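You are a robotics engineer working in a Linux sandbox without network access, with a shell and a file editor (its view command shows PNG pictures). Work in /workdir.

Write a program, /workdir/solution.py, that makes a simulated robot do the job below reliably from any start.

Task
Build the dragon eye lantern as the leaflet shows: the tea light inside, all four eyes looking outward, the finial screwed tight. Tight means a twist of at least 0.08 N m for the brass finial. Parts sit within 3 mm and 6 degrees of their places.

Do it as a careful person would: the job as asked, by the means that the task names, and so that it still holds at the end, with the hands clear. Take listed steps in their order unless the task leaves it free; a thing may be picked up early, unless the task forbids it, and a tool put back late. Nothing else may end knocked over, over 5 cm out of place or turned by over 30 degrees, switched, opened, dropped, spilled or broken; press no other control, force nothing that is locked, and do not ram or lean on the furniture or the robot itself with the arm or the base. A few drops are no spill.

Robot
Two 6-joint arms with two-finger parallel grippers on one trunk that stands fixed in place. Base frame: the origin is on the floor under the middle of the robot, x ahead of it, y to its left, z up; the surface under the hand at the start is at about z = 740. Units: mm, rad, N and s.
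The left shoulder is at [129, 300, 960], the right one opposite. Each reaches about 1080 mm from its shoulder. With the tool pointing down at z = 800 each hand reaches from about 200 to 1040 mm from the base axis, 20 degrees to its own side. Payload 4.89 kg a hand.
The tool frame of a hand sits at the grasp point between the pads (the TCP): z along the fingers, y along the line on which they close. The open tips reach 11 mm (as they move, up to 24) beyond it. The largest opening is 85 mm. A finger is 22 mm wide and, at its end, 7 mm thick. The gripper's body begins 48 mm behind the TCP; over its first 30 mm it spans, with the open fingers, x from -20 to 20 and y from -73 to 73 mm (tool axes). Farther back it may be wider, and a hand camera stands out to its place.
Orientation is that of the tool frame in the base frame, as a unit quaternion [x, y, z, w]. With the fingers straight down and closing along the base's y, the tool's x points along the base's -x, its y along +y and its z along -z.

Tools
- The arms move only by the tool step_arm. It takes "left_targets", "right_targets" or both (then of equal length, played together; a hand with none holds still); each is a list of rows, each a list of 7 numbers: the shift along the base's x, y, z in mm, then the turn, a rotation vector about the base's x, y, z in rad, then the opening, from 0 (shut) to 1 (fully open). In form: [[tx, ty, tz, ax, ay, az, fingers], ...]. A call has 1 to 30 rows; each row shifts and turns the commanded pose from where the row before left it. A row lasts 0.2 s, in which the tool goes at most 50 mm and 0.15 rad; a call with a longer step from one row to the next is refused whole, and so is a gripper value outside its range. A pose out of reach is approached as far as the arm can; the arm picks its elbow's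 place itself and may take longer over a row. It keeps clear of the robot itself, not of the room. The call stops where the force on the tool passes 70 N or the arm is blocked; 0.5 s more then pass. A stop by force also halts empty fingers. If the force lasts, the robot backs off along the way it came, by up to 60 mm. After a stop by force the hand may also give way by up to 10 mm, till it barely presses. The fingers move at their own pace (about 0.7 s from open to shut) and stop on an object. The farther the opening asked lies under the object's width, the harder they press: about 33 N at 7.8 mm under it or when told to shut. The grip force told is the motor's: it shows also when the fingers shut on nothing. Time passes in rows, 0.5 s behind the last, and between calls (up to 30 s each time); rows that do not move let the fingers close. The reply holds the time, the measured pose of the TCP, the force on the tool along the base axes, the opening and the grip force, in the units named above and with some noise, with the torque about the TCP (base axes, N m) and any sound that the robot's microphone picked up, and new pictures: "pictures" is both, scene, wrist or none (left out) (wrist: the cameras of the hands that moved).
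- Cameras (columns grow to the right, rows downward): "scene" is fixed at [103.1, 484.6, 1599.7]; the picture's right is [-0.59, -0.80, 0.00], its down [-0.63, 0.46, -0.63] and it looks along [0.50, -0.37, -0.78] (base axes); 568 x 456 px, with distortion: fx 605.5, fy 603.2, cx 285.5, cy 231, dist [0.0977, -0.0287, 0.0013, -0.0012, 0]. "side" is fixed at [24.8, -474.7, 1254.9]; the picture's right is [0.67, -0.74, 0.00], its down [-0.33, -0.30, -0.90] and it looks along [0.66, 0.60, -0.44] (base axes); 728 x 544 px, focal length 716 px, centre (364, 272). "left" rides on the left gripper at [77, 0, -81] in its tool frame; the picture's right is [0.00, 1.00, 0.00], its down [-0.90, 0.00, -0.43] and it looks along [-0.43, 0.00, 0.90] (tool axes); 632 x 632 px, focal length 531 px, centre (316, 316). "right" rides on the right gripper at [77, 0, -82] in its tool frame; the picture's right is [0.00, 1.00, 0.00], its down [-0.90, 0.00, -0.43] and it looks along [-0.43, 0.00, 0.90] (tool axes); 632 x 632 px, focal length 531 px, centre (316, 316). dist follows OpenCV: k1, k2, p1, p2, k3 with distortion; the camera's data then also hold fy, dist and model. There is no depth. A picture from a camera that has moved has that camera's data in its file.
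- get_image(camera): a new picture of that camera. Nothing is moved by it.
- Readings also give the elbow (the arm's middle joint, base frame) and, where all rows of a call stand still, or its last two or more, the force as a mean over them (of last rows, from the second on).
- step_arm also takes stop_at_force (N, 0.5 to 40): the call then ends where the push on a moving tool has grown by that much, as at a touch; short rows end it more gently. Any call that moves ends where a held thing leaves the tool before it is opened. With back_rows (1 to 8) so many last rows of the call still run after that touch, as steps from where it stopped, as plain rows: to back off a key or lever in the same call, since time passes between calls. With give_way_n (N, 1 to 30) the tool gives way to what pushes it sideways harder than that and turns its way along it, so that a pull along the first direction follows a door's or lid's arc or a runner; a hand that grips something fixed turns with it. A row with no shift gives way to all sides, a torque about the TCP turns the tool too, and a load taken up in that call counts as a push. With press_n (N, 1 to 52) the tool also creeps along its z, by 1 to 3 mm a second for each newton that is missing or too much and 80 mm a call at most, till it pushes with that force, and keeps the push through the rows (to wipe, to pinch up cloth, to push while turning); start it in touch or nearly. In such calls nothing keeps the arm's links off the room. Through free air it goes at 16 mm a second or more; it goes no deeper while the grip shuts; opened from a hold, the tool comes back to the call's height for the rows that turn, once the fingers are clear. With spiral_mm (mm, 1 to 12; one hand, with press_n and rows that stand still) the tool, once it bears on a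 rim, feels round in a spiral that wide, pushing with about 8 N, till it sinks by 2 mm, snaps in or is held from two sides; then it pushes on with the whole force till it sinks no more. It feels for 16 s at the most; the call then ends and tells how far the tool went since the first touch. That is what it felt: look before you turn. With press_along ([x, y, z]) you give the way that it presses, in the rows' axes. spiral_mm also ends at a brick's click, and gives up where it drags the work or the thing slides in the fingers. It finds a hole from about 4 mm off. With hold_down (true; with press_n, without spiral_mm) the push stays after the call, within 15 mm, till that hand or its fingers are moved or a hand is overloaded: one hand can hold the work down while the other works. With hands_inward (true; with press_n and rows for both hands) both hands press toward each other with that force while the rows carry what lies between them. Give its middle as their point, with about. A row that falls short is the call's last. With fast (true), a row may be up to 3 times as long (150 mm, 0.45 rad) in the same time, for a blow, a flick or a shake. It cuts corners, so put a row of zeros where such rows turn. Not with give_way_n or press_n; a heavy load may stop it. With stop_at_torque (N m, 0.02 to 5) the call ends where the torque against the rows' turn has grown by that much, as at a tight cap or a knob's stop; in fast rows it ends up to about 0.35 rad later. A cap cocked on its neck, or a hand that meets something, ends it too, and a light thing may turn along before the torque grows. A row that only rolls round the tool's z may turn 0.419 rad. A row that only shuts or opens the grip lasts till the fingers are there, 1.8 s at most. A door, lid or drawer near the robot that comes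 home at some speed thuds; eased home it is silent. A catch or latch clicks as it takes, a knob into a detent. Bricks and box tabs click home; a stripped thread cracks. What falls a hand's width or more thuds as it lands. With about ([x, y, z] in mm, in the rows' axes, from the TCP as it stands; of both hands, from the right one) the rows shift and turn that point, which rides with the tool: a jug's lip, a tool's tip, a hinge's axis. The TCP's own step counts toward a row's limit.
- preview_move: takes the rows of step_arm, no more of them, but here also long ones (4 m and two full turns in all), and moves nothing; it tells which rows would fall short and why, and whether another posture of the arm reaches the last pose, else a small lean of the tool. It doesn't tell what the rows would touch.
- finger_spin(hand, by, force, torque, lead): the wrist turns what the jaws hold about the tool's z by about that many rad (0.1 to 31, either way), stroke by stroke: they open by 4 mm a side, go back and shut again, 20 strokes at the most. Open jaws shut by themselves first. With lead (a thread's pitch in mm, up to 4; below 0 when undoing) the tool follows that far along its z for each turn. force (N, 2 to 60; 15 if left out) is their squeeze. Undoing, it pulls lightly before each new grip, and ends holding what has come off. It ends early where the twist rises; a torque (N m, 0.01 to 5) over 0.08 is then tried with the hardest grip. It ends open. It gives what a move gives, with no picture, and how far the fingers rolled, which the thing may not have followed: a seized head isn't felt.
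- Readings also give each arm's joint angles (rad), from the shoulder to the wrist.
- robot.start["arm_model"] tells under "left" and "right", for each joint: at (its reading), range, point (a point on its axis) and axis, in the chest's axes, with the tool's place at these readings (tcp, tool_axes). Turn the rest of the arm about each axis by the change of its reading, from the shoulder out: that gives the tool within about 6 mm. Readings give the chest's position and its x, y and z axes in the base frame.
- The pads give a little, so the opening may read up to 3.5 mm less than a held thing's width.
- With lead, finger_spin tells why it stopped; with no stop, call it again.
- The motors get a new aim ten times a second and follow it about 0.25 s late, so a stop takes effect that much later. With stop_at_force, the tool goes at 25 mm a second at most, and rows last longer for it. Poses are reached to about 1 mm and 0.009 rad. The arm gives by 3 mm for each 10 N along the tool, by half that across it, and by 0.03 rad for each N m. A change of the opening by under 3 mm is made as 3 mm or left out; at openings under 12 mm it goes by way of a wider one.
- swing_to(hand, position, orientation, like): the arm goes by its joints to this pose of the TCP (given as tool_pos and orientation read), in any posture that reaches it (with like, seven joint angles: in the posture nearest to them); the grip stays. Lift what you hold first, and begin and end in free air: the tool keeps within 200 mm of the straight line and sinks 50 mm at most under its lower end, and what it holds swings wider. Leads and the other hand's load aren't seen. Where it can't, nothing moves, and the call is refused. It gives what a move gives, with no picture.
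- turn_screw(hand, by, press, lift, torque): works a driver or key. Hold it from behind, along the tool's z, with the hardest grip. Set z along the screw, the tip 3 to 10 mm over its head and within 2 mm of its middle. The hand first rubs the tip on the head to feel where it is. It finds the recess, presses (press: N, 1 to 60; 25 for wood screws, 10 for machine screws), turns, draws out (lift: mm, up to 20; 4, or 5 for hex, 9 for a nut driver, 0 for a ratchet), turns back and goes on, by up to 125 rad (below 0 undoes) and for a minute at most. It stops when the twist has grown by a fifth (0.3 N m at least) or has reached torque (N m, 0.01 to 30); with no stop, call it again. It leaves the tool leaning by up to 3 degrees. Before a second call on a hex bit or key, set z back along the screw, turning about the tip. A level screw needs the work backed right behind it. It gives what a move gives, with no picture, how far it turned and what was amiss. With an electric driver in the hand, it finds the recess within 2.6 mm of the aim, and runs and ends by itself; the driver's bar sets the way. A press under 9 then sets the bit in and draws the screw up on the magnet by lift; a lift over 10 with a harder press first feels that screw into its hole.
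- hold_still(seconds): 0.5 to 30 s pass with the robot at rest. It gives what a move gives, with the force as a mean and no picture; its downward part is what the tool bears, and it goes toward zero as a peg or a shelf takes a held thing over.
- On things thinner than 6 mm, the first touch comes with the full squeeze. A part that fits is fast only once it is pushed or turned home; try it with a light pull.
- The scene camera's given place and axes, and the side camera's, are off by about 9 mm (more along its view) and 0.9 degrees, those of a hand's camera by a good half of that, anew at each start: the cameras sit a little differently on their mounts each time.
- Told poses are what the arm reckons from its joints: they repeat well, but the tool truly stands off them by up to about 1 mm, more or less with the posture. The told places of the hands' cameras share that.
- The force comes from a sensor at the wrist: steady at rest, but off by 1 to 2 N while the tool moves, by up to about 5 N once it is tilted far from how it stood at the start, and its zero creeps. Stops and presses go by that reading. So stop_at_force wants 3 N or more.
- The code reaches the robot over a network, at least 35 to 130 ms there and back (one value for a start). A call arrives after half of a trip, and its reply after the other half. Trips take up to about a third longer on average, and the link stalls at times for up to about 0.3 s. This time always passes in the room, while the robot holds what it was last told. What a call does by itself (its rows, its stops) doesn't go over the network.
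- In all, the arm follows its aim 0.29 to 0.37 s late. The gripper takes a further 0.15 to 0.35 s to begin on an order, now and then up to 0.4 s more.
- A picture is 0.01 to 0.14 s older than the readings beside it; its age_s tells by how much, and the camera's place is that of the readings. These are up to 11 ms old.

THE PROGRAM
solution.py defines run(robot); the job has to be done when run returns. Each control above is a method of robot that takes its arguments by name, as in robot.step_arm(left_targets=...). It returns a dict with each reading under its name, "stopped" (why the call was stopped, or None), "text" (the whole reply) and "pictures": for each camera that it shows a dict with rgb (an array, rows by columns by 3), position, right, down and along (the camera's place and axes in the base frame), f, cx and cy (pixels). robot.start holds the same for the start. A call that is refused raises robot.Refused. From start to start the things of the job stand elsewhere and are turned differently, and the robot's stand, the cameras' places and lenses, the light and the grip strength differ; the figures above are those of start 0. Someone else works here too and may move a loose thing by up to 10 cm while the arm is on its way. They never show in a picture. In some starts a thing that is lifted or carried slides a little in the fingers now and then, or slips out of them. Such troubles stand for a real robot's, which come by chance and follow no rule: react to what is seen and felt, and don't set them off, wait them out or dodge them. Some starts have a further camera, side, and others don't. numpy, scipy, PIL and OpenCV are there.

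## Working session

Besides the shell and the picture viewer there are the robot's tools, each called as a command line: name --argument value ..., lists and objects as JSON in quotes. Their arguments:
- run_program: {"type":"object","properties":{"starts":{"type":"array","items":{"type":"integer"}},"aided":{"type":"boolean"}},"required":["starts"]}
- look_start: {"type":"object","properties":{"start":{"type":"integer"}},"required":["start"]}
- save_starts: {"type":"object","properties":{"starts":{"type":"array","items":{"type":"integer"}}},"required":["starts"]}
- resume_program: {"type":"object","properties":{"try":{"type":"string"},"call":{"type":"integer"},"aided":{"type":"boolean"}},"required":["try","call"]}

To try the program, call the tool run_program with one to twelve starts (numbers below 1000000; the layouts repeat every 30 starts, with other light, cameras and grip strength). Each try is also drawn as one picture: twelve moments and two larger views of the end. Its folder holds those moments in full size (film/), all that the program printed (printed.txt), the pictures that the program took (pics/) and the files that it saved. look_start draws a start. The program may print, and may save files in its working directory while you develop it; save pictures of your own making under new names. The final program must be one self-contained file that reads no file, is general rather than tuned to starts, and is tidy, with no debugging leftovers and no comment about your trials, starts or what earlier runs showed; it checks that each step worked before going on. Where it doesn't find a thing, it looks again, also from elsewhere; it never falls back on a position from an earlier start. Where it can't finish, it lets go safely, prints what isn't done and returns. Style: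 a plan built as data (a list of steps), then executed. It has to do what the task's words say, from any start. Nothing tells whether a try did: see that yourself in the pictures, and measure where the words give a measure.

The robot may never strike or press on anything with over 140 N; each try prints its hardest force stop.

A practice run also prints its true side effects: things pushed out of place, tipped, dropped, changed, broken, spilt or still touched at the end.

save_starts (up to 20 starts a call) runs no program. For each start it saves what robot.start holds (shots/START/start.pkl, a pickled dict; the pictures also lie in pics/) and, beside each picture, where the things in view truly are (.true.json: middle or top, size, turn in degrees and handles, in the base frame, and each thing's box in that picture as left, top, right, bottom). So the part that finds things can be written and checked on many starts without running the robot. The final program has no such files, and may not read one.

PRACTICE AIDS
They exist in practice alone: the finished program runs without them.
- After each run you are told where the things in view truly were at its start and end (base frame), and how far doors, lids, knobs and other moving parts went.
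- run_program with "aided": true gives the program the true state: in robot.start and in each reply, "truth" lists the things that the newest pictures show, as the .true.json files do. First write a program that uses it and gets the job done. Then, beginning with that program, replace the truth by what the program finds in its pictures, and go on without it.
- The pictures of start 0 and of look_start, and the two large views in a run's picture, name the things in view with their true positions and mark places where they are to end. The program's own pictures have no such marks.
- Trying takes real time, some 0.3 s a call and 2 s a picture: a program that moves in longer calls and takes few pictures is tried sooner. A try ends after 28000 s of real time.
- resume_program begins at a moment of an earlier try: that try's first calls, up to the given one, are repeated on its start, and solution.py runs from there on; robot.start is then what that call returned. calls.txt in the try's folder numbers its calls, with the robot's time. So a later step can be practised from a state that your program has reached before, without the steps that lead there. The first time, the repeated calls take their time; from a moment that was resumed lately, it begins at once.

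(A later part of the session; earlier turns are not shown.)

```bash
cd /workdir && ls && wc -l src/*.py && cat src/a_geometry.py src/b_parts.py
```

```text
att.py
build.sh
colours.pkl
dev_hooks.py
devfit.py
devlib.py
e1.py
ed.py
explore1.py
explore2.py
explore3.py
explore4.py
explore5.py
explore6.py
lg.sh
m_base.py
m_hand.py
m_post.py
m_rest.py
m_roof.py
mont.py
off.py
pics
rep.sh
runs
s1.txt
s2.txt
shots
sim.py
solution.py
src
src_024
src_027
src_031
start0
summ.py
summ2.py
t.py
t2.py
t_a.py
t_b.py
t_fin.py
t_find.py
t_load.py
t_search.py
tmp.py
tomont.py
v
x_drop.py
x_light.py
x_res.py
x_screw.py
x_spin.py
zoom.py
  222 src/a_geometry.py
  201 src/b_parts.py
  287 src/c_vision.py
  145 src/d_hand.py
  174 src/e_bench.py
  494 src/f_job.py
 1523 total
import collections
import contextlib
import functools
import itertools
from dataclasses import dataclass

import cv2
import numpy as np
from numpy.linalg import inv as inverse
from scipy.spatial import ConvexHull, KDTree
from scipy.spatial.transform import Rotation

# ---------------------------------------------------------------- frames

X, Y, Z = np.eye(3)
QUARTER = np.pi / 2
DOWN = np.diag([-1.0, 1.0, -1.0, 1.0])


def frame(position=(0, 0, 0), turn=(0, 0, 0)):
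    """A 4x4 pose from a position and a rotation vector."""
    pose = np.eye(4)
    pose[:3, :3] = cv2.Rodrigues(np.array(turn, float))[0]
    pose[:3, 3] = position
    return pose


def shift(x=0.0, y=0.0, z=0.0):
    return frame((x, y, z))


def spin(angle):
    return frame(turn=(0, 0, angle))


def tilt(angle):
    return frame(turn=(angle, 0, 0))


def pitch(angle):
    return frame(turn=(0, angle, 0))


def apply(pose, points):
    return np.asarray(points, float) @ pose[:3, :3].T + pose[:3, 3]


def turn_of(pose):
    return Rotation.from_matrix(pose[:3, :3]).as_rotvec()


def yaw_of(pose):
    return np.arctan2(pose[1, 0], pose[0, 0])


def lean_of(pose):
    return np.arccos(np.clip(pose[2, 2], -1, 1))


def wrap(angle, period=2 * np.pi):
    return (angle + period / 2) % period - period / 2


def at_height(pose, z):
    return shift(z=z - pose[2, 3]) @ pose


def step_between(start, end):
    """The shift and the turn, in the base's axes, that lead from one pose to another."""
    return np.r_[end[:3, 3] - start[:3, 3], turn_of(end @ inverse(start))]


def nudged(pose, step):
    return frame(pose[:3, 3] + step[:3], turn_of(frame(turn=step[3:]) @ pose))


def turned_at(pose, point, turn):
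    """The pose turned, in the base's axes, about one of its own points."""
    centre = apply(pose, point)
    return shift(*centre) @ turn @ shift(*-centre) @ pose


def unit(vectors):
    return vectors / np.maximum(np.linalg.norm(vectors, axis=-1, keepdims=True), 1e-9)


# ---------------------------------------------------------------- shapes

BARE, DARK, BROWN, WOOD, GREEN, GOLD, WHITE = range(7)


def grid(x, y, z):
    """All points with these coordinates; of three ranges, the corners of a box."""
    return np.array(list(itertools.product(x, y, z)), float)


def square(half, z, half_y=None):
    half_y = half if half_y is None else half_y
    return np.array([[half, half_y, z], [-half, half_y, z], [-half, -half_y, z], [half, -half_y, z]], float)


def circle(radius, z, count=24):
    a = np.arange(count) * 2 * np.pi / count
    return np.stack([radius * np.cos(a), radius * np.sin(a), np.full(count, float(z))], 1)


def loop(points):
    """The edges round a polygon."""
    return np.stack([points, np.roll(points, -1, 0)], 1)


def rim(radius, z, count=24):
    """The edges of a polygon whose sides stray evenly from a circle."""
    return loop(circle(radius * (1 + (np.pi / count) ** 2 / 3), z, count))


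def painted(colour, *solids):
    return [(colour, np.asarray(points, float)) for points in solids]


def four_ways(points):
    return [apply(spin(k * QUARTER), points) for k in range(4)]


def bounding_planes(points):
    """The planes of a convex body and of the box round it, each as an outward normal and an offset."""
    box = np.c_[np.r_[np.eye(3), -np.eye(3)], np.r_[-points.max(0), points.min(0)]]
    return np.unique(np.r_[ConvexHull(points).equations, box].round(4), axis=0)


class Shape:
    """What a thing fills and looks like: convex solids, each with its colour, edges, and cones that show an outline."""

    def __init__(self, solids, edges=(), cones=()):
        self.solids, self.cones = solids, cones
        self.edges = np.concatenate([np.zeros((0, 2, 3))] + [np.reshape(e, (-1, 2, 3)) for e in edges])
        self.colours = np.array([colour for colour, _ in solids])
        self.palette = np.setdiff1d(self.colours, [BARE])
        planes = [bounding_planes(points) for _, points in solids]
        self.planes, self.firsts = np.concatenate(planes), np.cumsum([0] + [len(p) for p in planes[:-1]])
        self.points = np.concatenate([points for _, points in solids])
        self.low, self.high = self.points.min(0), self.points.max(0)
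        self.middle = (self.low + self.high) / 2
        self.radius = np.linalg.norm(self.points - self.middle, axis=1).max()

    def cloud(self):
        """Points scattered evenly through a box a little larger than the coloured solids."""
        points = np.concatenate([points for colour, points in self.solids if colour != BARE])
        scatter = (np.arange(240)[:, None] * [0.819173, 0.671044, 0.549700] + 0.5) % 1 - 0.5
        return (points.min(0) + points.max(0)) / 2 + scatter * (np.ptp(points, axis=0) + 8 + self.radius / 4)

    def wire(self):
        """Points a few millimetres apart along the edges of the solids."""
        ends = np.concatenate([loop(points[face]) for _, points in self.solids for face in ConvexHull(points).simplices])
        wire = np.concatenate([np.linspace(a, b, int(np.linalg.norm(b - a) / 5) + 2) for a, b in ends])
        return wire[np.unique((wire / 2).round(), axis=0, return_index=True)[1]]

    def heights(self, points):
        return points @ self.planes[:, :3].T + self.planes[:, 3]

    def distance(self, points, most):
        """A lower bound of the points' least distance from the solids, told up to most."""
        near = points[((points > self.low - most) & (points < self.high + most)).all(1)]
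        return np.maximum.reduceat(self.heights(near), self.firsts, axis=1).min(initial=most)

    def cast(self, eye, points, margin=0.0):
        """For the lines from the eye to the points, at which share of its length each one enters each solid."""
        rate = (points - eye) @ self.planes[:, :3].T
        rate[np.abs(rate) < 1e-9] = 1e-9
        crossing = (margin - self.heights(eye)) / rate
        enter = np.maximum.reduceat(np.where(rate < 0, crossing, 0), self.firsts, axis=1).clip(0)
        leave = np.minimum.reduceat(np.where(rate > 0, crossing, 1), self.firsts, axis=1).clip(None, 1)
        return np.where(enter < leave, enter, np.inf)

    def hides(self, points, eye, margin):
        """Which points are hidden from the eye by the solids, grown by margin."""
        rays = eye - points
        along = np.clip(((self.middle - points) * rays).sum(1) / (rays ** 2).sum(1), 0, 1)
        hidden = np.linalg.norm(points + along[:, None] * rays - self.middle, axis=1) < self.radius + 3
        hidden[hidden] = self.cast(eye, points[hidden], margin).min(1) < 1
        return hidden

    def swatches(self, eye, count):
        """Points on the shape and beside it, the colours that an eye sees there, and their weights."""
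        points = self.cloud[:count]
        shares = self.cast(eye, 2 * points - eye)
        colours = np.where(shares.min(1) < 1, self.colours[shares.argmin(1)], BARE)
        on = colours != BARE
        points = eye + (points - eye) * np.where(on, 2 * shares.min(1), 1)[:, None]
        return points, colours, 1 / np.where(on, on.sum(), count - on.sum())

    def edges_from(self, eye):
        """The edges and the outlines of the cones, as seen from a point in the shape's frame."""
        found = [self.edges]
        for r0, z0, r1, z1 in self.cones:
            cosine = (r0 + (r1 - r0) * (eye[2] - z0) / (z1 - z0)) / max(np.hypot(*eye[:2]), 1e-6)
            if abs(cosine) < 1:
                for a in np.arctan2(eye[1], eye[0]) + np.arccos(cosine) * np.array([1, -1]):
                    c, s = np.cos(a), np.sin(a)
                    found.append([[[r0 * c, r0 * s, z0], [r1 * c, r1 * s, z1]]])
        return np.concatenate(found)


def joined(placed):
    """One shape made of several, each with its pose; only cones that stand on the z axis keep their outline."""
    return Shape([(colour, apply(pose, points)) for shape, pose in placed for colour, points in shape.solids],
                 [apply(pose, shape.edges) for shape, pose in placed],
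                 [(r0, z0 + pose[2, 3], r1, z1 + pose[2, 3]) for shape, pose in placed for r0, z0, r1, z1 in shape.cones])


def lowest(shape, pose):
    return apply(pose, shape.points)[:, 2].min()


def gap(shape, pose, other, other_pose, most):
    """The room between two shapes, told up to most; below zero where they overlap."""
    between = inverse(other_pose) @ pose
    if np.linalg.norm(apply(between, shape.middle) - other.middle) > shape.radius + other.radius + most:
        return most
    return min(other.distance(apply(between, shape.wire), most), shape.distance(apply(inverse(between), other.wire), most))


# ---------------------------------------------------------------- the kit (mm; z = 0 is a part's foot)

TABLE = 740.0
FULL_OPENING = 85.0
PITCH = 42.0
FLOOR = 12.0
SILL = 28.0
BOARD = 12.0
SLOT_DEPTH = 14.0
POST_LENGTH = 100.0
PANE_HEIGHT = 82.8
SKIRT = 8.0
NECK = 53.6
STUD = 65.0
THREAD = 1.0

UPRIGHT = (0,)
ROUND = [spin(k * np.pi / 12) for k in range(24)]
SQUARE = ROUND[::6]
POST_SLOTS = [shift(y=48 * (k - 1.5), z=BOARD) for k in range(4)]
PANE_LEAN = 0.052
PANE_SLOTS = [shift(y=50 * (k - 1.5), z=BOARD) @ tilt(PANE_LEAN) for k in range(4)]


def base_shape():
    corner = np.array([PITCH, PITCH, 0])
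    edges = four_ways(loop(square(11.85, SILL) + corner)) + four_ways(loop(square(9.45, SILL) + corner))
    for y in (PITCH - 7.9, PITCH + 7.9):
        edges += four_ways([[-29, y, SILL - 0.3], [29, y, SILL - 0.3]])
    edges += [rim(23.1, 16)] + four_ways([[-58, 60.8, 9], [58, 60.8, 9]])
    plate = grid((-60.8, 60.8), (-60.8, 60.8), (0, 9))
    sockets = four_ways(grid((-11.85, 11.85), (-11.85, 11.85), (0, SILL)) + corner)
    sills = four_ways(grid((-PITCH, PITCH), (PITCH - 7.9, PITCH + 7.9), (0, SILL - 0.3)))
    return Shape(painted(DARK, plate, *sockets) + painted(BROWN, *sills), edges)


def light_shape():
    body, flame = np.r_[circle(19, 0), circle(19, 22)], np.r_[circle(3, 22, 8), circle(4.4, 31, 8), [[0, 0, 43]]]
    return Shape(painted(WHITE, body) + painted(GOLD, flame), [rim(19, 22), rim(19, 0)], [(19, 0, 19, 22)])


def post_shape():
    """A square core with a bar at each corner, chamfered at both ends."""
    bar = [square(half, z) + [5.12, 5.12, 0] for half, z in ((2, 0), (2.85, 1.7), (2.85, 98.3), (2, POST_LENGTH))]
    edges = [[[x, y, 1.7], [x, y, 98.3]] for x, y in ((7.97, 7.97), (7.97, 2.27), (2.27, 7.97))]
    edges += [[level[0], level[k]] for level in bar for k in (1, 3)]
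    edges += [[[4, -2.2, z], [4, 2.2, z]] for z in (0, POST_LENGTH)]
    return Shape(painted(BROWN, *four_ways(np.concatenate(bar)), grid((-4, 4), (-4, 4), (0, POST_LENGTH))), four_ways(edges))


def eye_ring(half_width, half_height, depth):
    return circle(1, 0, 16)[:, [0, 2, 1]] * [half_width, 0, half_height] + [0, -depth, PANE_HEIGHT / 2]


def pane_shape():
    """A plate with tapered ends; its eye looks along -y."""
    levels = [square(35.85, 0, 1.0), square(37.3, 3, 1.96), square(37.3, PANE_HEIGHT - 3, 1.96), square(35.85, PANE_HEIGHT, 1.0)]
    edges = [np.stack(pair, 1) for pair in zip(levels, levels[1:])]
    edges += [loop(levels[0]), loop(levels[1])[1::2], loop(levels[2])[1::2], loop(levels[3])]
    return Shape(painted(GREEN, np.concatenate(levels)) + painted(GOLD, np.r_[eye_ring(28, 17.5, 2), eye_ring(26, 15, 6.5)]), edges)


def roof_shape():
    eave, crown = square(57.1, 10.8), square(12.3, 35.5)
    solids = (painted(DARK, np.r_[square(56, 0), square(57.1, SKIRT), eave, crown])
              + painted(BROWN, np.r_[circle(11.9, 35), circle(11.9, NECK)])
              + painted(GOLD, np.r_[circle(3, NECK, 8), circle(3, STUD, 8)]))
    return Shape(solids, [loop(eave), np.stack([eave, crown], 1), rim(11.9, NECK)], [(11.9, 35.5, 11.9, NECK), (3, 54, 3, 64)])


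def finial_shape():
    solids = painted(GOLD, np.r_[circle(13.4, 4.8), circle(13.4, 12.5), circle(2.85, 24)], np.r_[circle(8.7, 0), circle(8.7, 4.8)],
                     np.r_[circle(2.85, 24, 8), circle(0.9, 30.8, 8)])
    cones = [(8.7, 0, 8.7, 4.8), (13.5, 4.8, 13.5, 13), (13.3, 13, 2.85, 24), (2.85, 24, 0.9, 30.8)]
    return Shape(solids, [rim(3.2, 0, 12), rim(8.7, 0), rim(13.5, 4.8), rim(13.6, 13)], cones)


def holder_shape(half_width, half_length, blocks):
    """A board with blocks on it, each given by its middle and its half sides."""
    tops = [square(a, BOARD + SLOT_DEPTH, b) + [x, y, 0] for x, y, a, b in blocks] + [square(half_width, 10.5, half_length)]
    return Shape(painted(WOOD, *(np.r_[top, top * [1, 1, 0]] for top in tops)), [loop(top) for top in tops])


def leaflet_shape():
    """A sheet on a stand, known by its lowest drawings; it faces -y and its lower edge is the x axis."""
    slope = tilt(1.05)
    sheet = apply(slope, grid((-212, 212), (0, 297), (0,)))
    drawings = [(DARK, (107, 199), (17, 109)), (DARK, (18, 84), (76, 98)), (GREEN, (22, 80), (45, 72)), (BROWN, (20, 84), (26, 42)),
                (DARK, (-172, -130), (72, 92)), (GREEN, (-175, -130), (35, 64))]
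    lines = [[[x, 7, 0], [x, 272, 0]] for x in (-202, -101, 0, 102)] + [[[-212, y, 0], [212, y, 0]] for y in (-2, 139)]
    lines = np.r_[lines, loop(square(46, 0) + [153, 63, 0])] + [0, 0, 0.5]
    return Shape([(colour, apply(slope, grid(x, y, (0, 0.5)))) for colour, x, y in drawings]
                 + painted(BARE, np.r_[sheet, sheet * [1, 1, 0]]), [apply(slope, lines)])


def tip_reach(opening):
    """How far the finger tips stand beyond the TCP."""
    return 24.5 - 13.5 * (opening / FULL_OPENING) ** 3


@functools.lru_cache(None)
def hand_shape(opening, fingers_only=False):
    tip, inner = tip_reach(opening), opening / 2
    finger = [grid((-11, 11), (inner, inner + 7), (tip - 38, tip)),
              grid((-7.5, 7.5), (inner + 6, inner + 13.5), (tip - 38, tip - 4.5)),
              np.r_[grid((-20, 20), (inner + 1, inner + 34), (tip - 41,)), grid((-20, 20), (10, 65 + opening / 7.5), (-68, -95))]]
    fingers = finger + [solid * [1, -1, 1] for solid in finger]
    body = [grid((-20, 20), (-25, 25), (-48, -80)), np.r_[circle(41, -76, 12), circle(41, -230, 12)],
            grid((-56, 100), (-17, 17), (-120, -80))]
    return Shape(painted(DARK, *(fingers if fingers_only else fingers + body)))


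@dataclass
class Grip:
    """The tool's pose in a part's frame, and whether the part can be fitted when held so."""
    tool: np.ndarray
    width: float
    cost: float
    fits: bool


def grips(height, depth, width, leans, yaws=(0,), cost=0.0, fits=True):
    """Grips round a point on a part's axis, with the tips up to depth beyond it."""
    return [Grip(shift(z=height) @ spin(yaw) @ DOWN @ pitch(lean) @ shift(z=depth * (1 - 0.6 * abs(np.sin(lean))) - tip_reach(width)),
                 width, cost + 8 * abs(lean), fits)
            for lean in sorted({sign * lean for lean in leans for sign in (1, -1)}) for yaw in yaws]


@dataclass(eq=False)
class Kind:
    """A kind of thing.

    likes: the turns that leave it looking the same; tilts: the ways it can lie; leans: the ways it can rest against
    something; slots: where it carries parts.
    """
    name: str
    shape: Shape
    likes: list
    grips: list = ()
    tilts: tuple = UPRIGHT
    leans: tuple = ()
    squeeze: float = 9.0
    carries: "Kind" = None
    slots: list = ()

    @functools.cache
    def rests(self, tilts):
        """The distinct poses in which it touches the table with these tilts, with its middle over the origin."""
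        poses = []
        for angle, turn in itertools.product(tilts, ROUND):
            pose = turn @ tilt(angle)
            pose = shift(*-apply(pose, self.shape.middle)[:2], TABLE - apply(pose, self.shape.points)[:, 2].min()) @ pose
            if not any(np.allclose((pose @ like)[:3, :3], known[:3, :3], atol=1e-3) for like in self.likes for known in poses):
                poses.append(pose)
        return poses


PROPPED = (0, 0.55, -0.55, 1.1, -1.1)
LEANS = (0.3, 0.55, 0.78, 0.96)
ANY_LEAN = (*LEANS, 1.25, QUARTER, 1.9)
BASE = Kind("base", base_shape(), SQUARE)
LIGHT = Kind("tea light", light_shape(), ROUND, grips(11, 5, 38, (0,)) + grips(16, 4, 38, (0,), cost=3)
             + grips(11, 9, 38, ANY_LEAN, fits=False), (0, QUARTER, 2.3), squeeze=4.5)
POST = Kind("post", post_shape(), SQUARE + [shift(z=POST_LENGTH) @ DOWN @ like for like in SQUARE],
            grips(78, 14, 16, (0, *LEANS)) + [grip for height in (50, 70, 88) for depth in (14, 6)
                                               for grip in grips(height, depth, 16, (QUARTER,), cost=(height - depth) / 20, fits=False)], (0, QUARTER), PROPPED)
PANE = Kind("pane", pane_shape(), [np.eye(4), shift(z=PANE_HEIGHT) @ DOWN],
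            grips(72, 8, 4, (0, 0.3), (0, np.pi)) + grips(66, 14, 74.6, LEANS[1:], (QUARTER, -QUARTER), cost=4)
            + grips(PANE_HEIGHT / 2, 14, 74.6, (QUARTER,), (QUARTER, -QUARTER), fits=False), (QUARTER, -QUARTER), PROPPED)
ROOF = Kind("roof", roof_shape(), SQUARE, grips(44.5, 7.5, 24, (0,)) + grips(44.5, 7.5, 24, (0,), (0.52, 1.05), cost=2)
            + grips(45, 7.5, 24, LEANS[:2], (0, 0.52, 1.05), fits=False), leans=(0.55,))
FINIAL = Kind("finial", finial_shape(), ROUND, grips(9, 7, 27, (0,)) + grips(9, 7, 27, ANY_LEAN, fits=False), (0, QUARTER, 2.17))
POST_HOLDER = Kind("post holder", holder_shape(23, 95, [(0, slot[1, 3], 12.05, 12.05) for slot in POST_SLOTS]),
                   SQUARE[::2], carries=POST, slots=POST_SLOTS)
PANE_HOLDER = Kind("pane holder", holder_shape(46.1, 100, [(x, slot[1, 3] + y, 7.7, 2.15) for slot in PANE_SLOTS
                                                           for x in (-28.1, 28.1) for y in (-5.25, 5.25)]),
                   SQUARE[:1], carries=PANE, slots=PANE_SLOTS)
LEAFLET = Kind("leaflet", leaflet_shape(), SQUARE[:1])


class Thing:
    """One thing on the table; a part in a holder or in the base has that as its host, and a seat in the host's frame."""

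    def __init__(self, kind, pose, host=None, seat=None):
        self.kind, self.shape, self.pose, self.host, self.seat = kind, kind.shape, pose, host, seat
        self.lost, self.vain_searches = False, 0

    @property
    def middle(self):
        return apply(self.pose, self.shape.middle)

    @property
    def off_seat(self):
        return (self.pose - self.host.pose @ self.seat)[:3, 3]

    @property
    def astray(self):
        """Whether a pane or the roof is stuck above its seat or stands beside it."""
        return self.kind in (PANE, ROOF) and self.host is not None and np.linalg.norm(self.off_seat) > 4
```

```bash
cd /workdir && cat src/c_vision.py src/d_hand.py
```

```text
# ---------------------------------------------------------------- pictures

# Each colour is one or more boxes of brightness (log), saturation and hue, with the table top taken for mid grey.
COLOURS = [
    (BARE, (-0.5, 0.45), (0, 0.06), (-4, 4)),
    (BARE, (-0.8, -0.1), (0, 0.17), (-4, 4)),
    (DARK, (-9, -0.55), (0, 0.6), (-4, 4)),
    (DARK, (-9, -1.2), (0, 0.9), (0.3, 1.6)),
    (BROWN, (-9, -0.3), (0.25, 1.0), (0.52, 1.4)),
    (BROWN, (-9, -0.2), (0.12, 0.3), (0.85, 1.5)),
    (BROWN, (-9, -1.4), (0, 0.7), (-4, 4)),
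    (WOOD, (-1.1, 0.4), (0.24, 0.9), (0.3, 0.9)),
    (GREEN, (-9, 0.1), (0.25, 9), (-1.6, 0.12)),
    (GOLD, (-1.7, 0.5), (0.6, 1.3), (0.12, 0.5)),
    (WHITE, (0.2, 9), (0.025, 0.25), (0, 2)),
    (WHITE, (-0.55, 0.2), (0.05, 0.28), (0.2, 1.2)),
]


def camera_pose(picture):
    pose = np.eye(4)
    pose[:3, :3] = Rotation.from_matrix(np.stack([picture[k] for k in ("right", "down", "along")], 1)).as_matrix()
    pose[:3, 3] = picture["position"]
    return pose


class View:
    """A picture of a hand's camera, with the place it was taken from."""

    def __init__(self, hand, picture):
        self.hand = hand
        self.image = np.asarray(picture["rgb"], np.float32)
        self.size = np.array(self.image.shape[1::-1])
        self.focal = picture["f"]
        self.centre = np.array([picture["cx"], picture["cy"]]) - 0.5
        self.told = camera_pose(picture)
        self.tool = self.told @ inverse(hand.mount)
        self.fingers = hand_shape(round(hand.opening), fingers_only=True)

    @property
    def pose(self):
        return self.told @ self.hand.mount_error

    def project(self, points, pose=None):
        local = apply(inverse(self.pose if pose is None else pose), points)
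        return local[..., :2] / np.maximum(local[..., 2:], 1.0) * self.focal + self.centre

    def shows(self, points, things):
        """Which points lie in the picture, hidden neither by the fingers nor by the things."""
        pixels, eye = self.project(points), self.pose[:3, 3]
        seen = ((pixels > 4) & (pixels < self.size - 5)).all(1)
        for shape, pose, margin in [(self.fingers, self.tool, 1.0)] + things:
            local = inverse(pose)
            seen[seen] = ~shape.hides(apply(local, points[seen]), apply(local, eye), margin)
        return seen

    def table_grey(self):
        """The commonest tint where the table top should be."""
        points = grid(range(360, 800, 8), range(-600, 620, 8), (TABLE,))
        pixels = self.project(points[self.shows(points, [])]).astype(int)
        rgb = cv2.blur(self.image, (3, 3))[pixels[:, 1], pixels[:, 0]]
        rgb = rgb[(np.ptp(rgb, axis=1) < 0.3 * rgb.mean(1)) & (rgb.mean(1) > 50)]
        for _ in range(3):
            miss = np.linalg.norm(unit(rgb) - np.median(unit(rgb), 0), axis=1)
            rgb = rgb[miss <= np.percentile(miss, 70)]
        return rgb.mean(0)

    def colours(self):
        """For each colour, the pixels that have it."""
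        rgb = cv2.GaussianBlur(self.image, (0, 0), 0.8) / self.hand.grey
        level = rgb.mean(2) + 0.08
        red, yellow = (rgb[..., 0] - rgb[..., 1]) / level, (rgb[..., 1] - rgb[..., 2]) / level
        traits = np.dstack([np.log(level), np.hypot(red, yellow), np.arctan2(red, yellow)]).astype(np.float32)
        maps = np.zeros((WHITE + 1, *level.shape), bool)
        for colour, *box in COLOURS:
            maps[colour] |= cv2.inRange(traits, *np.transpose(box)) > 0
        return maps

    def open_pixels(self, things):
        """The pixels that show neither the fingers nor one of the things."""
        mask = np.zeros(self.image.shape[:2], np.uint8)
        for shape, pose in [(self.fingers, self.tool)] + [(t.shape, t.pose) for t in things]:
            for _, points in shape.solids:
                pixels = self.project(apply(pose, points)).clip(-3e4, 3e4).round().astype(np.int32)
                cv2.fillConvexPoly(mask, cv2.convexHull(pixels), 1)
        return cv2.dilate(mask, np.ones((7, 7), np.uint8)) == 0

    def votes(self, shape, others):
        """How each pixel speaks for (1) or against (-1) a swatch of each colour; the shape's colours must end where it ends."""
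        votes = 2 * self.colours.astype(np.int8) - 1
        votes[BARE] = np.where(self.colours[shape.palette].any(0), -1, 0)
        return np.pad(votes * self.open_pixels(others), ((0, 0), (1, 1), (1, 1)))

    def poll(self, votes, shape, pose, offsets, count=240):
        """How well the colours fit the shape at each offset from a pose: 1 at best, 0 where it is out of sight."""
        points, colours, weights = shape.swatches(apply(inverse(pose), self.pose[:3, 3]), count)
        pixels = np.clip(self.project(apply(pose, points) + offsets[:, None]) + 1.5, 0, self.size + 1).astype(int)
        return votes[colours, pixels[..., 1], pixels[..., 0]] @ weights

    def colour_matches(self, shape, pose, others):
        """For each visible swatch on the shape, whether the picture has its colour."""
        points, colours, _ = shape.swatches(apply(inverse(pose), self.pose[:3, 3]), 240)
        points = apply(pose, points)
        seen = (colours != BARE) & self.shows(points, [(t.shape, t.pose, 0.4) for t in others])
        x, y = self.project(points[seen]).round().astype(int).T
        return self.colours[colours[seen], y, x]

    def flanks_agree(self, shape, pose, points, normals):
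        """For points on a shape's edges, whether the picture has the shape's colours on just those sides where the shape is."""
        pixels = np.concatenate([self.project(apply(pose, points)) + side * normals for side in (2.5, -2.5)])
        camera = inverse(pose) @ self.pose
        far = apply(camera, 2000 * np.c_[(pixels - self.centre) / self.focal, np.ones(len(pixels))])
        x, y = pixels.round().astype(int).clip(0, self.size - 1).T
        agree = self.colours[:, y, x][shape.palette].any(0) == (shape.cast(camera[:3, 3], far).min(1) < 1)
        return agree.reshape(2, -1).all(0)

    def foot_offset(self, pose, others):
        """How far along its x the foot of a pane that is seen edge-on lies from this pose, going by where the green ends."""
        x, y, _ = apply(inverse(pose), self.pose[:3, 3])
        corner, offsets = np.array([np.sign(x) * 37.3, 0, 3]), np.sign(x) * np.arange(-22, 22, 0.25)
        if abs(y) > 25 or not self.shows(apply(pose, [corner]), [(t.shape, t.pose, 0.4) for t in others]):
            return 0.0
        column, row = self.project(apply(pose, corner + offsets[:, None] * X)).round().astype(int).clip(0, self.size - 1).T
        return offsets[np.argmax(np.cumsum(2 * self.colours[GREEN, row, column] - 1))]

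    def eye_votes(self, pose):
        """By how many its golden points outnumber the others, of the ring round the eye of a pane at this pose."""
        points = apply(pose, np.r_[eye_ring(26, 15, 4.5), eye_ring(26, 15, 5.5)])
        x, y = self.project(points[self.shows(points, [(Shape(PANE.shape.solids[:1]), pose, 0.3)])]).round().astype(int).T
        return 2 * self.colours[GOLD, y, x].sum() - len(x)

    def edge_samples(self, shape, pose, others):
        """Points along the visible edges (in the shape's frame), their pixels and the edges' normals there."""
        edges = shape.edges_from(apply(inverse(pose), self.pose[:3, 3]))
        ends = self.project(apply(pose, edges))
        counts = np.minimum(np.linalg.norm(ends[:, 1] - ends[:, 0], axis=1) / 4 + 0.6, 120).astype(int)
        which = np.repeat(np.arange(len(edges)), counts)
        share = (np.arange(len(which)) - np.repeat(np.cumsum(counts) - counts, counts) + 0.5) / counts[which]
        points = edges[which, 0] + share[:, None] * (edges[which, 1] - edges[which, 0])
        seen = self.shows(apply(pose, points), [(shape, pose, -0.12)] + [(t.shape, t.pose, 0.4) for t in others])
        along = unit(ends[which, 1] - ends[which, 0])[seen]
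        return points[seen], self.project(apply(pose, points[seen])), along @ [[0, 1], [-1, 0]]

    def find_edges(self, pixels, normals, reach):
        """The offset of the likeliest edge along each normal, and its contrast."""
        across = np.arange(-reach - 1.5, reach + 1.6, 0.5)
        along = np.linspace(-2.4, 2.4, 5)[:, None] * (normals @ [[0, 1], [-1, 0]])[:, None, None]
        grid = (pixels[:, None] + across[:, None] * normals[:, None])[:, :, None] + along
        grid = grid.reshape(len(pixels), -1, 2).astype(np.float32)
        profile = cv2.remap(self.image, grid, None, cv2.INTER_LINEAR, borderMode=cv2.BORDER_REPLICATE)
        profile = profile.reshape(len(pixels), len(across), 5, 3).mean(2)
        step = np.linalg.norm(profile[:, 3:] - profile[:, :-3], axis=2)
        at = ((across[3:] + across[:-3]) / 2)[1:-1]
        before, middle, after = step[:, :-2], step[:, 1:-1], step[:, 2:]
        merit = np.where((middle >= before) & (middle > after), np.sqrt(middle) * np.exp(-(at / reach) ** 2), 0)
        best = np.arange(len(pixels)), merit.argmax(1)
        bend = np.minimum(before[best] - 2 * middle[best] + after[best], -1e-6)
        offset = at[best[1]] + 0.5 * np.clip(0.5 * (before[best] - after[best]) / bend, -0.5, 0.5)
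        return offset, np.where(merit[best] > 0, middle[best], 0)


def search(views, shape, rests, places, others, tumbled=False):
    """Scores and poses, best first, at which the views' colours suit a shape that rests in one of these ways near a place.

    A tumbled thing may also lean or lie on something.
    """
    votes = [view.votes(shape, others) for view in views]

    def settle(pose, offsets, count):
        score = np.zeros(len(offsets))
        for view, vote in zip(views, votes):
            local = apply(inverse(view.pose), apply(pose, shape.middle))
            if np.abs(local[:2]).max() < local[2] * view.size[0] / 2 / view.focal + shape.radius + offsets.max():
                score += view.poll(vote, shape, pose, offsets, count)
        return score.max(), shift(*offsets[score.argmax()]) @ pose

    def best(found, count):
        return sorted(found, key=lambda scored: -scored[0])[:count]

    steps, few = np.linspace(-46, 46, 15), (0, -1, 1, -2, 2)
    found = best([settle(shift(*place) @ rest, grid(steps, steps, (0,)), 80) for place in places for rest in rests], 10)
    near = grid(few, few, few if tumbled else (0,)) * (2 + shape.radius / 30)
    turns = np.array([0 * Z, Z, -Z] + [X, -X, Y, -Y] * tumbled) * 0.12
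    for size in (1, 1, 0.5, 0.5, 0.25, 0.12):
        found = [best([settle(turned_at(pose, shape.middle, frame(turn=size * turn)), size * near, 240) for turn in turns], 1)[0]
                 for _, pose in found]
    return best(found, 10)


@dataclass
class Fit:
    """A fitted pose, with the shares of its visible edges and colours that the pictures bear out.

    In telling, each bit of edge counts by how much it pins the pose down; in flanks, only if the colours beside it are right.
    """
    pose: np.ndarray
    samples: int = 0
    edges: float = 0.0
    telling: float = 0.0
    flanks: float = 0.0
    colours: float = 0.0

    @property
    def seen(self):
        return self.samples >= 25

    @property
    def good(self):
        return self.seen and self.edges > 0.42 and self.colours > 0.2 and self.edges + 0.7 * self.colours > 0.83

    @property
    def merit(self):
        return self.seen * (self.edges + self.telling + 2 * self.flanks + self.colours) / 2

    def or_better(self, other):
        return other if other.merit > self.merit + 0.06 else self


NEAR, WIDE, FAR = (3, 2, 2, 1.5), (9, 6, 4, 3, 2, 1.5), (24, 20, 16, 12, 8, 6, 4, 3, 2, 1.5, 1.5)


def fit_edges(views, shape, pose, slack, others=(), reaches=WIDE, pivot=None, first=0.0, calibrate=False):
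    """Moves a shape till its edges lie on those in the pictures, which are sought within a shrinking reach (pixels).

    slack holds how far it may be off (three shifts, three turns) in the axes of the pose pivot, and first is the
    first guess in units of it. With calibrate, the place of the camera on its hand is corrected as well.
    """
    pivot = pose if pivot is None else pivot
    hand, start_error = views[0].hand, views[0].hand.mount_error
    slack = np.r_[slack, [4, 4, 8, 0.01, 0.01, 0.01] if calibrate else np.zeros(6)]
    free = np.flatnonzero(slack)
    within = inverse(pivot) @ pose

    def unpack(state):
        change = np.zeros(12)
        change[free] = state * slack[free]
        return pivot @ frame(change[:3], change[3:6]) @ within, start_error @ frame(change[6:9], change[9:])

    def misses(state, found):
        placed, error = unpack(state)
        return np.concatenate([
            (view.project(apply(placed, points), view.told @ error if calibrate else None) * normals).sum(1) - line
            for view, points, normals, line, _ in found])

    state = np.zeros(len(free)) + first
    for reach in reaches:
        found = []
        for view in views:
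            points, pixels, normals = view.edge_samples(shape, unpack(state)[0], others)
            if len(points):
                offset, contrast = view.find_edges(pixels, normals, reach)
                found.append((view, points, normals, (pixels * normals).sum(1) + offset, contrast))
        if not found:
            hand.mount_error = start_error
            return Fit(pose)
        contrast = np.concatenate([f[4] for f in found])
        miss = misses(state, found)
        slope = np.stack([(misses(state + 1e-3 * d, found) - miss) * 1e3 for d in np.eye(len(free))], 1)
        change = np.zeros(len(free))
        for _ in range(8):
            weight = np.minimum(contrast / 25, 1) / (1 + ((miss + slope @ change) / (0.3 * reach)) ** 2) ** 2 / 4
            change = -np.linalg.solve(slope.T @ (slope * weight[:, None]) + np.eye(len(free)),
                                      slope.T @ (weight * miss) + state)
        state = state + change
        hand.mount_error = unpack(state)[1]
    pose = unpack(state)[0]
    borne_out = (np.abs(misses(state, found)) < 0.8) * np.clip(contrast / 12, 0, 1)
    flanks = np.concatenate([view.flanks_agree(shape, pose, points, normals) for view, points, normals, _, _ in found])
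    leverage = (slope @ inverse(slope.T @ slope + np.eye(len(free))) * slope).sum(1)
    colours = np.concatenate([view.colour_matches(shape, pose, others) for view in views])
    return Fit(pose, len(contrast), borne_out.mean(), *np.average([borne_out, borne_out * flanks * np.minimum(contrast / 35, 1)], 1, leverage), colours.sum() / max(len(colours), 1))


def best_fit(views, shape, starts, slack, others, pivot=None, wide=WIDE, enough=0.75):
    """Fits from one guess after another till the pictures are borne out well; a later fit has to be clearly better."""
    axes = np.eye(np.count_nonzero(slack))
    guesses = [(pose, reaches, 0.0) for pose in starts for reaches in (NEAR, wide)]
    guesses += [(starts[0], WIDE[2:], size * axis) for size in (0.7, -0.7, 1.5, -1.5) for axis in axes]
    best = Fit(starts[0])
    for pose, reaches, first in guesses:
        best = best.or_better(fit_edges(views, shape, pose, slack, others, reaches, pivot, first))
        if min(best.edges, best.telling) > enough or not best.seen:
            break
    return best


# ---------------------------------------------------------------- hands

STILL = np.zeros(6)


def pointing_down(position, yaw, lean=0.0):
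    """The tool's pose with its camera behind it, seen in the direction yaw."""
    return shift(*position) @ spin(yaw) @ DOWN @ pitch(lean)


class Trouble(Exception):
    """Something did not go as planned."""


class Hand:
    """One arm with its gripper and its camera."""

    WRIST_TO_TCP, WRIST_LINK, WRIST_OFFSET, FOREARM_OFFSET = 242.0, 100.0, 134.0, 127.0
    FOLD, SPAN, ROLL = 172.0, 805.0, 2.85

    def __init__(self, robot, side):
        self.robot, self.side, self.sign = robot, side, 1 if side == "left" else -1
        self.read(robot.start)
        self.grip = FULL_OPENING
        self.aim, self.settled = self.pose.copy(), 1
        model, chest = robot.start["arm_model"][side], np.transpose(robot.start["chest axes"])
        self.shoulder = robot.start["chest position"] + chest @ model["point"][0]
        tool = frame(self.pose[:3, 3], Rotation.from_matrix(chest @ np.transpose(model["tool_axes"])).as_rotvec())
        self.mount = inverse(tool) @ camera_pose(robot.start["pictures"][side])
        self.mount_error = np.eye(4)
        self.grey = View(self, robot.start["pictures"][side]).table_grey()

    def call(self, control, **arguments):
        try:
            return getattr(self.robot, control)(**arguments)
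        except self.robot.Refused as refusal:
            raise Trouble(f"{control} was refused: {refusal}") from refusal

    def read(self, reply):
        self.reply = reply
        self.pose = frame(reply[self.side + "_tool_pos"], Rotation.from_quat(reply[self.side + "_orientation"]).as_rotvec())
        self.force = np.array(reply[self.side + "_wrist_force"])
        self.moment = np.array(reply[self.side + "_moment"])
        self.opening = reply[self.side + "_opening"]
        self.pinch = reply[self.side + "_gripper_force"]
        return reply

    def wrist(self, position, direction):
        """The tool's pose with the last joint at zero, the middles of the wrist's joints, and the arm plane's normal."""
        centre = position - self.WRIST_TO_TCP * direction
        x, y, _ = centre - self.shoulder
        heading = np.arctan2(y, x) + self.sign * np.arcsin(min(self.WRIST_OFFSET / np.hypot(x, y), 1))
        across = np.array([-np.sin(heading), np.cos(heading), 0])
        link = unit(np.cross(direction, across))
        knuckle = centre - self.WRIST_LINK * link
        pose = shift(*position)
        pose[:3, :3] = np.stack([-link, np.cross(link, direction), direction], 1)
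        return pose, np.array([centre, knuckle, knuckle + self.sign * self.FOREARM_OFFSET * across]), across

    def roll(self, tool):
        return yaw_of(inverse(self.wrist(tool[:3, 3], tool[:3, 2])[0]) @ tool)

    def reaches(self, tool):
        _, joints, across = self.wrist(tool[:3, 3], tool[:3, 2])
        arm = joints[1] - self.shoulder + self.sign * self.WRIST_OFFSET * across
        return (self.FOLD < np.linalg.norm(arm) < self.SPAN and np.cross(arm, across)[2] > 120 and joints[:, 0].min() > 170
                and abs(across @ tool[:3, 2]) < 0.9 and abs(self.roll(tool)) < self.ROLL)

    def path(self, start, end, pace):
        """Poses a row apart on a straight line, along which the last joint turns evenly and so stays in its range."""
        rolls = self.roll(start), self.roll(end)
        count = int(np.linalg.norm(end[:3, 3] - start[:3, 3]) / pace) + 1
        while True:
            poses = [self.wrist((1 - s) * start[:3, 3] + s * end[:3, 3], unit((1 - s) * start[:3, 2] + s * end[:3, 2]))[0]
                     @ spin((1 - s) * rolls[0] + s * rolls[1]) for s in np.linspace(0, 1, count + 1)]
            turn = max(np.linalg.norm(step_between(a, b)[3:]) for a, b in zip(poses, poses[1:]))
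            if turn < 0.145:
                return poses
            count = int(count * turn / 0.14) + 1

    def play(self, steps, **options):
        """Plays rows of shifts and turns; tells why they were stopped, if so."""
        for first in range(0, len(steps), 30):
            rows = [[*map(float, step), self.grip / FULL_OPENING] for step in steps[first:first + 30]]
            reply = self.read(self.call("step_arm", **{self.side + "_targets": rows}, **options))
            stopped = "a pose is out of reach" if "out of reach" in reply["text"] else reply["stopped"]
            if stopped:
                self.aim, self.settled = self.pose.copy(), 0
                return stopped
        self.aim = functools.reduce(nudged, steps, self.aim)
        return None

    def steps_through(self, legs):
        """The rows for a way given as poses, each with the pace at which to go there."""
        starts = [self.aim] + [end for end, _ in legs]
        paths = [self.path(start, end, pace) for start, (end, pace) in zip(starts, legs)]
        return [step_between(a, b) for poses in paths for a, b in zip(poses, poses[1:])]

    def move(self, *targets, pace=40.0):
        """Moves through free air. The commanded pose is not told, so it is averaged from where the tool settles."""
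        stopped = self.play(self.steps_through([(target, pace) for target in targets]) + [STILL])
        if not stopped:
            self.settled += 1
            self.aim = nudged(self.aim, step_between(self.aim, self.pose) / min(self.settled, 5))
        return stopped

    def home_in(self, target, point):
        """Comes down the last few millimetres to a pose, steering a point that rides with the tool by where it truly is."""
        stopped = self.move(shift(z=4.5) @ target, pace=3)
        for gain in 1.0, 0.6, 0.5:
            miss = apply(target, point) - apply(self.pose, point)
            stopped = stopped or self.play([np.r_[gain * miss[:2], -1.5, 0, 0, 0], STILL])
        return stopped

    def feel(self, legs, force):
        """Moves till the tool meets something."""
        return self.play(self.steps_through(legs), stop_at_force=force)

    def set_grip(self, width):
        self.grip = float(np.clip(width, 0, FULL_OPENING))
        self.play([STILL, STILL])

    def twist(self, angle):
        """Turns clockwise about the vertical; tells the torque against that, as a mean of a few readings."""
        torques = []
        for step in np.r_[0, 0, 0, -angle * Z], STILL, STILL, STILL, STILL:
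            self.play([step])
            torques.append(self.moment[2])
        return np.mean(torques[1:])

    def spin_on(self, angle, torque):
        """Turns a screw down, stroke by stroke; tells why that ended early, if so."""
        reply = self.read(self.call("finger_spin", hand=self.side, by=angle, force=15, torque=torque, lead=THREAD))
        self.aim, self.settled, self.grip = self.pose.copy(), 0, self.opening
        return reply["stopped"]

    def look(self):
        return View(self, self.call("get_image", camera=self.side)["pictures"][self.side])

    def aimed_at(self, point, yaw, distance, lean=0.0):
        """The tool's pose that puts a point in the middle of the picture."""
        pose = pointing_down((0, 0, 0), yaw, lean)
        return shift(*(point - apply(pose @ self.mount, (0, 0, distance)))) @ pose
```

```bash
cd /workdir && cat src/e_bench.py
```

```text
# ---------------------------------------------------------------- what is known about the table

CELLS = grid(range(350, 950, 10), range(-400, 640, 10), (TABLE,))
PLACES = grid(range(380, 1100, 98), range(-380, 640, 98), (0,))
LEVEL = (3, 3, 0.4, 0, 0, 0.04)
SEATED = (1.2, 1.2, 0.8, 0.03, 0.03, 0.02)
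LOOSE = (3, 3, 2, 0.05, 0.05, 0.05)
RISES = {PANE: (0, 6, 12, 20, 30), ROOF: (0, 4, 8), FINIAL: (0, 2.5, 5, 7.5)}


class Bench:
    """The things on the table, the wall at its left, and the cells of its top that are bare (-1) or under something unknown (1)."""

    def __init__(self):
        self.things = []
        self.clutter = np.zeros(len(CELLS), int)
        self.wall = 720.0

    def add(self, kind):
        """A thing that is still to be found, with the parts that it carries."""
        thing = Thing(kind, shift(600, 150, TABLE))
        self.things += [thing] + [Thing(kind.carries, thing.pose @ slot, thing, slot) for slot in kind.slots]
        thing.lost = True
        return thing

    def first(self, kind):
        return next(thing for thing in self.things if thing.kind is kind)

    def riders(self, host):
        return [thing for thing in self.things if thing.host is host]

    def others(self, *apart):
        return [thing for thing in self.things if thing not in apart and not thing.lost and not (thing.host and thing.host.lost)]

    def whole(self, thing):
        """The shape of a thing together with what sits in it."""
        return joined([(t.shape, inverse(thing.pose) @ t.pose) for t in [thing] + self.riders(thing)])

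    def move(self, thing, pose):
        change = pose @ inverse(thing.pose)
        for moved in [thing] + self.riders(thing):
            moved.pose = change @ moved.pose

    def fit(self, thing, views):
        """Fits a thing to the views from where it is believed to be, and corrects that if it suits."""
        if thing.host:
            fit = self.fit_seated(thing, views, thing.host, thing.seat)
        else:
            start, slack = (at_height(thing.pose, TABLE), LEVEL) if lean_of(thing.pose) < 1e-6 else (thing.pose, LOOSE)
            fit = best_fit(views, thing.shape, [start], slack, self.others(thing))
            if self.riders(thing) and not fit.good:
                fit = best_fit(views, self.whole(thing), [start], slack, self.others(thing, *self.riders(thing)))
        if fit.good:
            self.move(thing, fit.pose)
        return fit

    def fit_seated(self, part, views, host, seat):
        """Fits a part in a seat. A pane may lean or be shifted in its holder; in the lantern, a part may stand too high."""
        leans = (0, -PANE_LEAN, -2 * PANE_LEAN) if host.kind is PANE_HOLDER else (0,)
        rises = RISES.get(part.kind, (0,)) if host.kind is BASE else (0,)
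        starts = [host.pose @ seat @ tilt(lean) @ shift(z=rise) for lean in leans for rise in rises]
        if host.kind is PANE_HOLDER:
            offset = views[0].foot_offset(starts[0], [])
            slides = (0, 6, -6, 12, -12, 18, -18) if part.lost else (offset * (abs(offset) < 6),)
            starts = [start @ shift(x=slide) for slide in slides for start in starts]
        return best_fit(views, part.shape, starts, SEATED, self.others(part))

    def candidates(self, thing, views, places, tumbled=False):
        """Scores and poses at which the thing may be, by its colours."""
        rests = thing.kind.rests(thing.kind.tilts + thing.kind.leans if tumbled else UPRIGHT)
        return search(views, self.whole(thing), rests, places, self.others(thing), tumbled)

    def vacant(self, host, seats):
        taken = [thing.seat for thing in self.riders(host)]
        return [seat for seat in seats if not any(seat is other for other in taken)]

    def spot_seated(self, part, views, berths, bar):
        """Searches the views for a lost part in one of the berths, each a host and a seat; one that is astray counts as loose."""
        fits = [(self.fit_seated(part, views, host, seat), host, seat) for host, seat in berths]
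        for fit, host, seat in sorted(fits, key=lambda found: -found[0].merit)[:1]:
            if fit.good and fit.merit > bar:
                part.pose, part.host, part.seat, part.lost = fit.pose, host, seat, False
                if part.astray:
                    part.host = part.seat = None
        return not part.lost

    def guesses(self, thing, views, places, tumbled):
        """Sets of poses at which a lost thing may be: upright, lying on the table, or lying on something else."""
        def likely(height, lying):
            return [pose for score, pose in self.candidates(thing, views, places + height * Z, lying) if score > 0.3]

        yield likely(0, False)[:4], LEVEL
        if tumbled:
            poses, centre = likely(0, True), thing.shape.points.mean(0)
            yield poses, LOOSE
            rests = thing.kind.rests(thing.kind.tilts)
            yield [shift(*apply(pose - rest, centre)[:2]) @ rest for pose in poses[:1] for rest in rests], LOOSE
            for height in SILL, (SILL + EAVES) / 2, EAVES:
                yield likely(height, True), LOOSE

    def spot(self, thing, views, places, bar=0.0, tumbled=False):
        """Searches the views for a lost thing near the places; the merit of its fit has to reach the bar."""
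        best, wide = Fit(thing.pose), FAR[1:] if thing.kind is LEAFLET else WIDE
        for starts, slack in self.guesses(thing, views, places, tumbled):
            if starts:
                fit = best_fit(views, self.whole(thing), starts, np.multiply(slack, 2), self.others(thing), wide=wide)
                if fit.good and fit.merit > best.merit + 0.08 and lowest(thing.shape, fit.pose) > TABLE - 4:
                    best = fit
            if best.edges > 0.8:
                break
        if best.good and best.merit > bar:
            self.move(thing, best.pose)
            thing.lost = False
            for each in [thing] + self.riders(thing):
                self.fit(each, views)
        return not thing.lost

    def note_clutter(self, views):
        for view in views:
            seen = np.flatnonzero(view.shows(CELLS, []))
            x, y = view.project(CELLS[seen]).astype(int).T
            bare = cv2.morphologyEx(view.colours[BARE].astype(np.uint8), cv2.MORPH_CLOSE, np.ones((9, 9), np.uint8))[y, x]
            self.clutter[seen] = np.where(view.open_pixels(self.others())[y, x], np.where(bare, -1, 1),
                                          np.minimum(self.clutter[seen], 0))

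    def note_wall(self, views):
        """The wall stands just beyond the table's left edge, which is the first long line that the views show there."""
        for y in range(560, 712, 2):
            line, contrasts = grid(range(420, 900, 10), (y,), (TABLE,)), []
            for view in views:
                points = line[view.shows(line, [])]
                pixels = view.project(points)
                if len(points):
                    contrasts += list(view.find_edges(pixels, unit(view.project(points + Y) - pixels), 2)[1])
            if len(contrasts) <= 12 or np.percentile(contrasts, 40) > 14:
                break
        self.wall = y + 8

    def free_spots(self, part):
        """A few places on the bare table with the most room for a part, far from each other."""
        taken = np.concatenate([CELLS[self.clutter != -1]] + [apply(t.pose, t.shape.wire[::4]) for t in self.others(part)])
        x, y, _ = CELLS.T
        cells = CELLS[(x > 370 + part.shape.radius) & (np.hypot(x - 130, y - 300) < 680) & (y > -180) & (y < self.wall - 130)]
        room = KDTree(taken[:, :2]).query(cells[:, :2])[0] - np.linalg.norm(part.shape.points[:, :2], axis=1).max()
        spots = []
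        while len(spots) < 4 and room.max() > 10:
            spots.append(cells[np.argmax(np.minimum(room, 90) - np.linalg.norm(cells - (550, 250, TABLE), axis=1) / 20)] * (1, 1, 0))
            room[np.linalg.norm((cells - spots[-1])[:, :2], axis=1) < 90] = 0
        return spots

    def room(self, hand, tool, opening, part, held=None):
        """The least distance of the hand, its wrist and a part held in it from everything else."""
        joints, shape = hand.wrist(tool[:3, 3], tool[:3, 2])[1], hand_shape(round(opening))
        room = min(25, joints[:, 2].min() - TABLE - 65, self.wall - max(joints[:, 1].max() + 65, apply(tool, shape.points)[:, 1].max()))
        for thing in self.others(part):
            room = min(gap(shape, tool, thing.shape, thing.pose, room), thing.shape.distance(apply(inverse(thing.pose), joints), 90) - 65)
            if held is not None:
                room = gap(part.shape, tool @ held, thing.shape, thing.pose, room)
            if room < 0:
                break
        return room

    def strain(self, hand, tool, opening, part):
        """How awkward a pose of the hand is; infinite where it is out of reach or too tight."""
        if tool[2, 2] > -0.5 or abs(tool[2, 1]) > 0.75 or not (hand.reaches(tool) and hand.reaches(shift(z=130) @ tool)):
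            return np.inf
        room = self.room(hand, tool, opening, part)
        if room < 1:
            return np.inf
        unknown = np.concatenate([CELLS[self.clutter == 1] + height * Z for height in (8, 30, 55)])
        unknown = max(hand_shape(round(opening)).distance(apply(inverse(tool), unknown), 25), 0)
        return 12 / (room + 1) + 6 / (unknown + 1) + 0.3 * abs(hand.roll(tool)) + 5 * abs(tool[2, 1])
```

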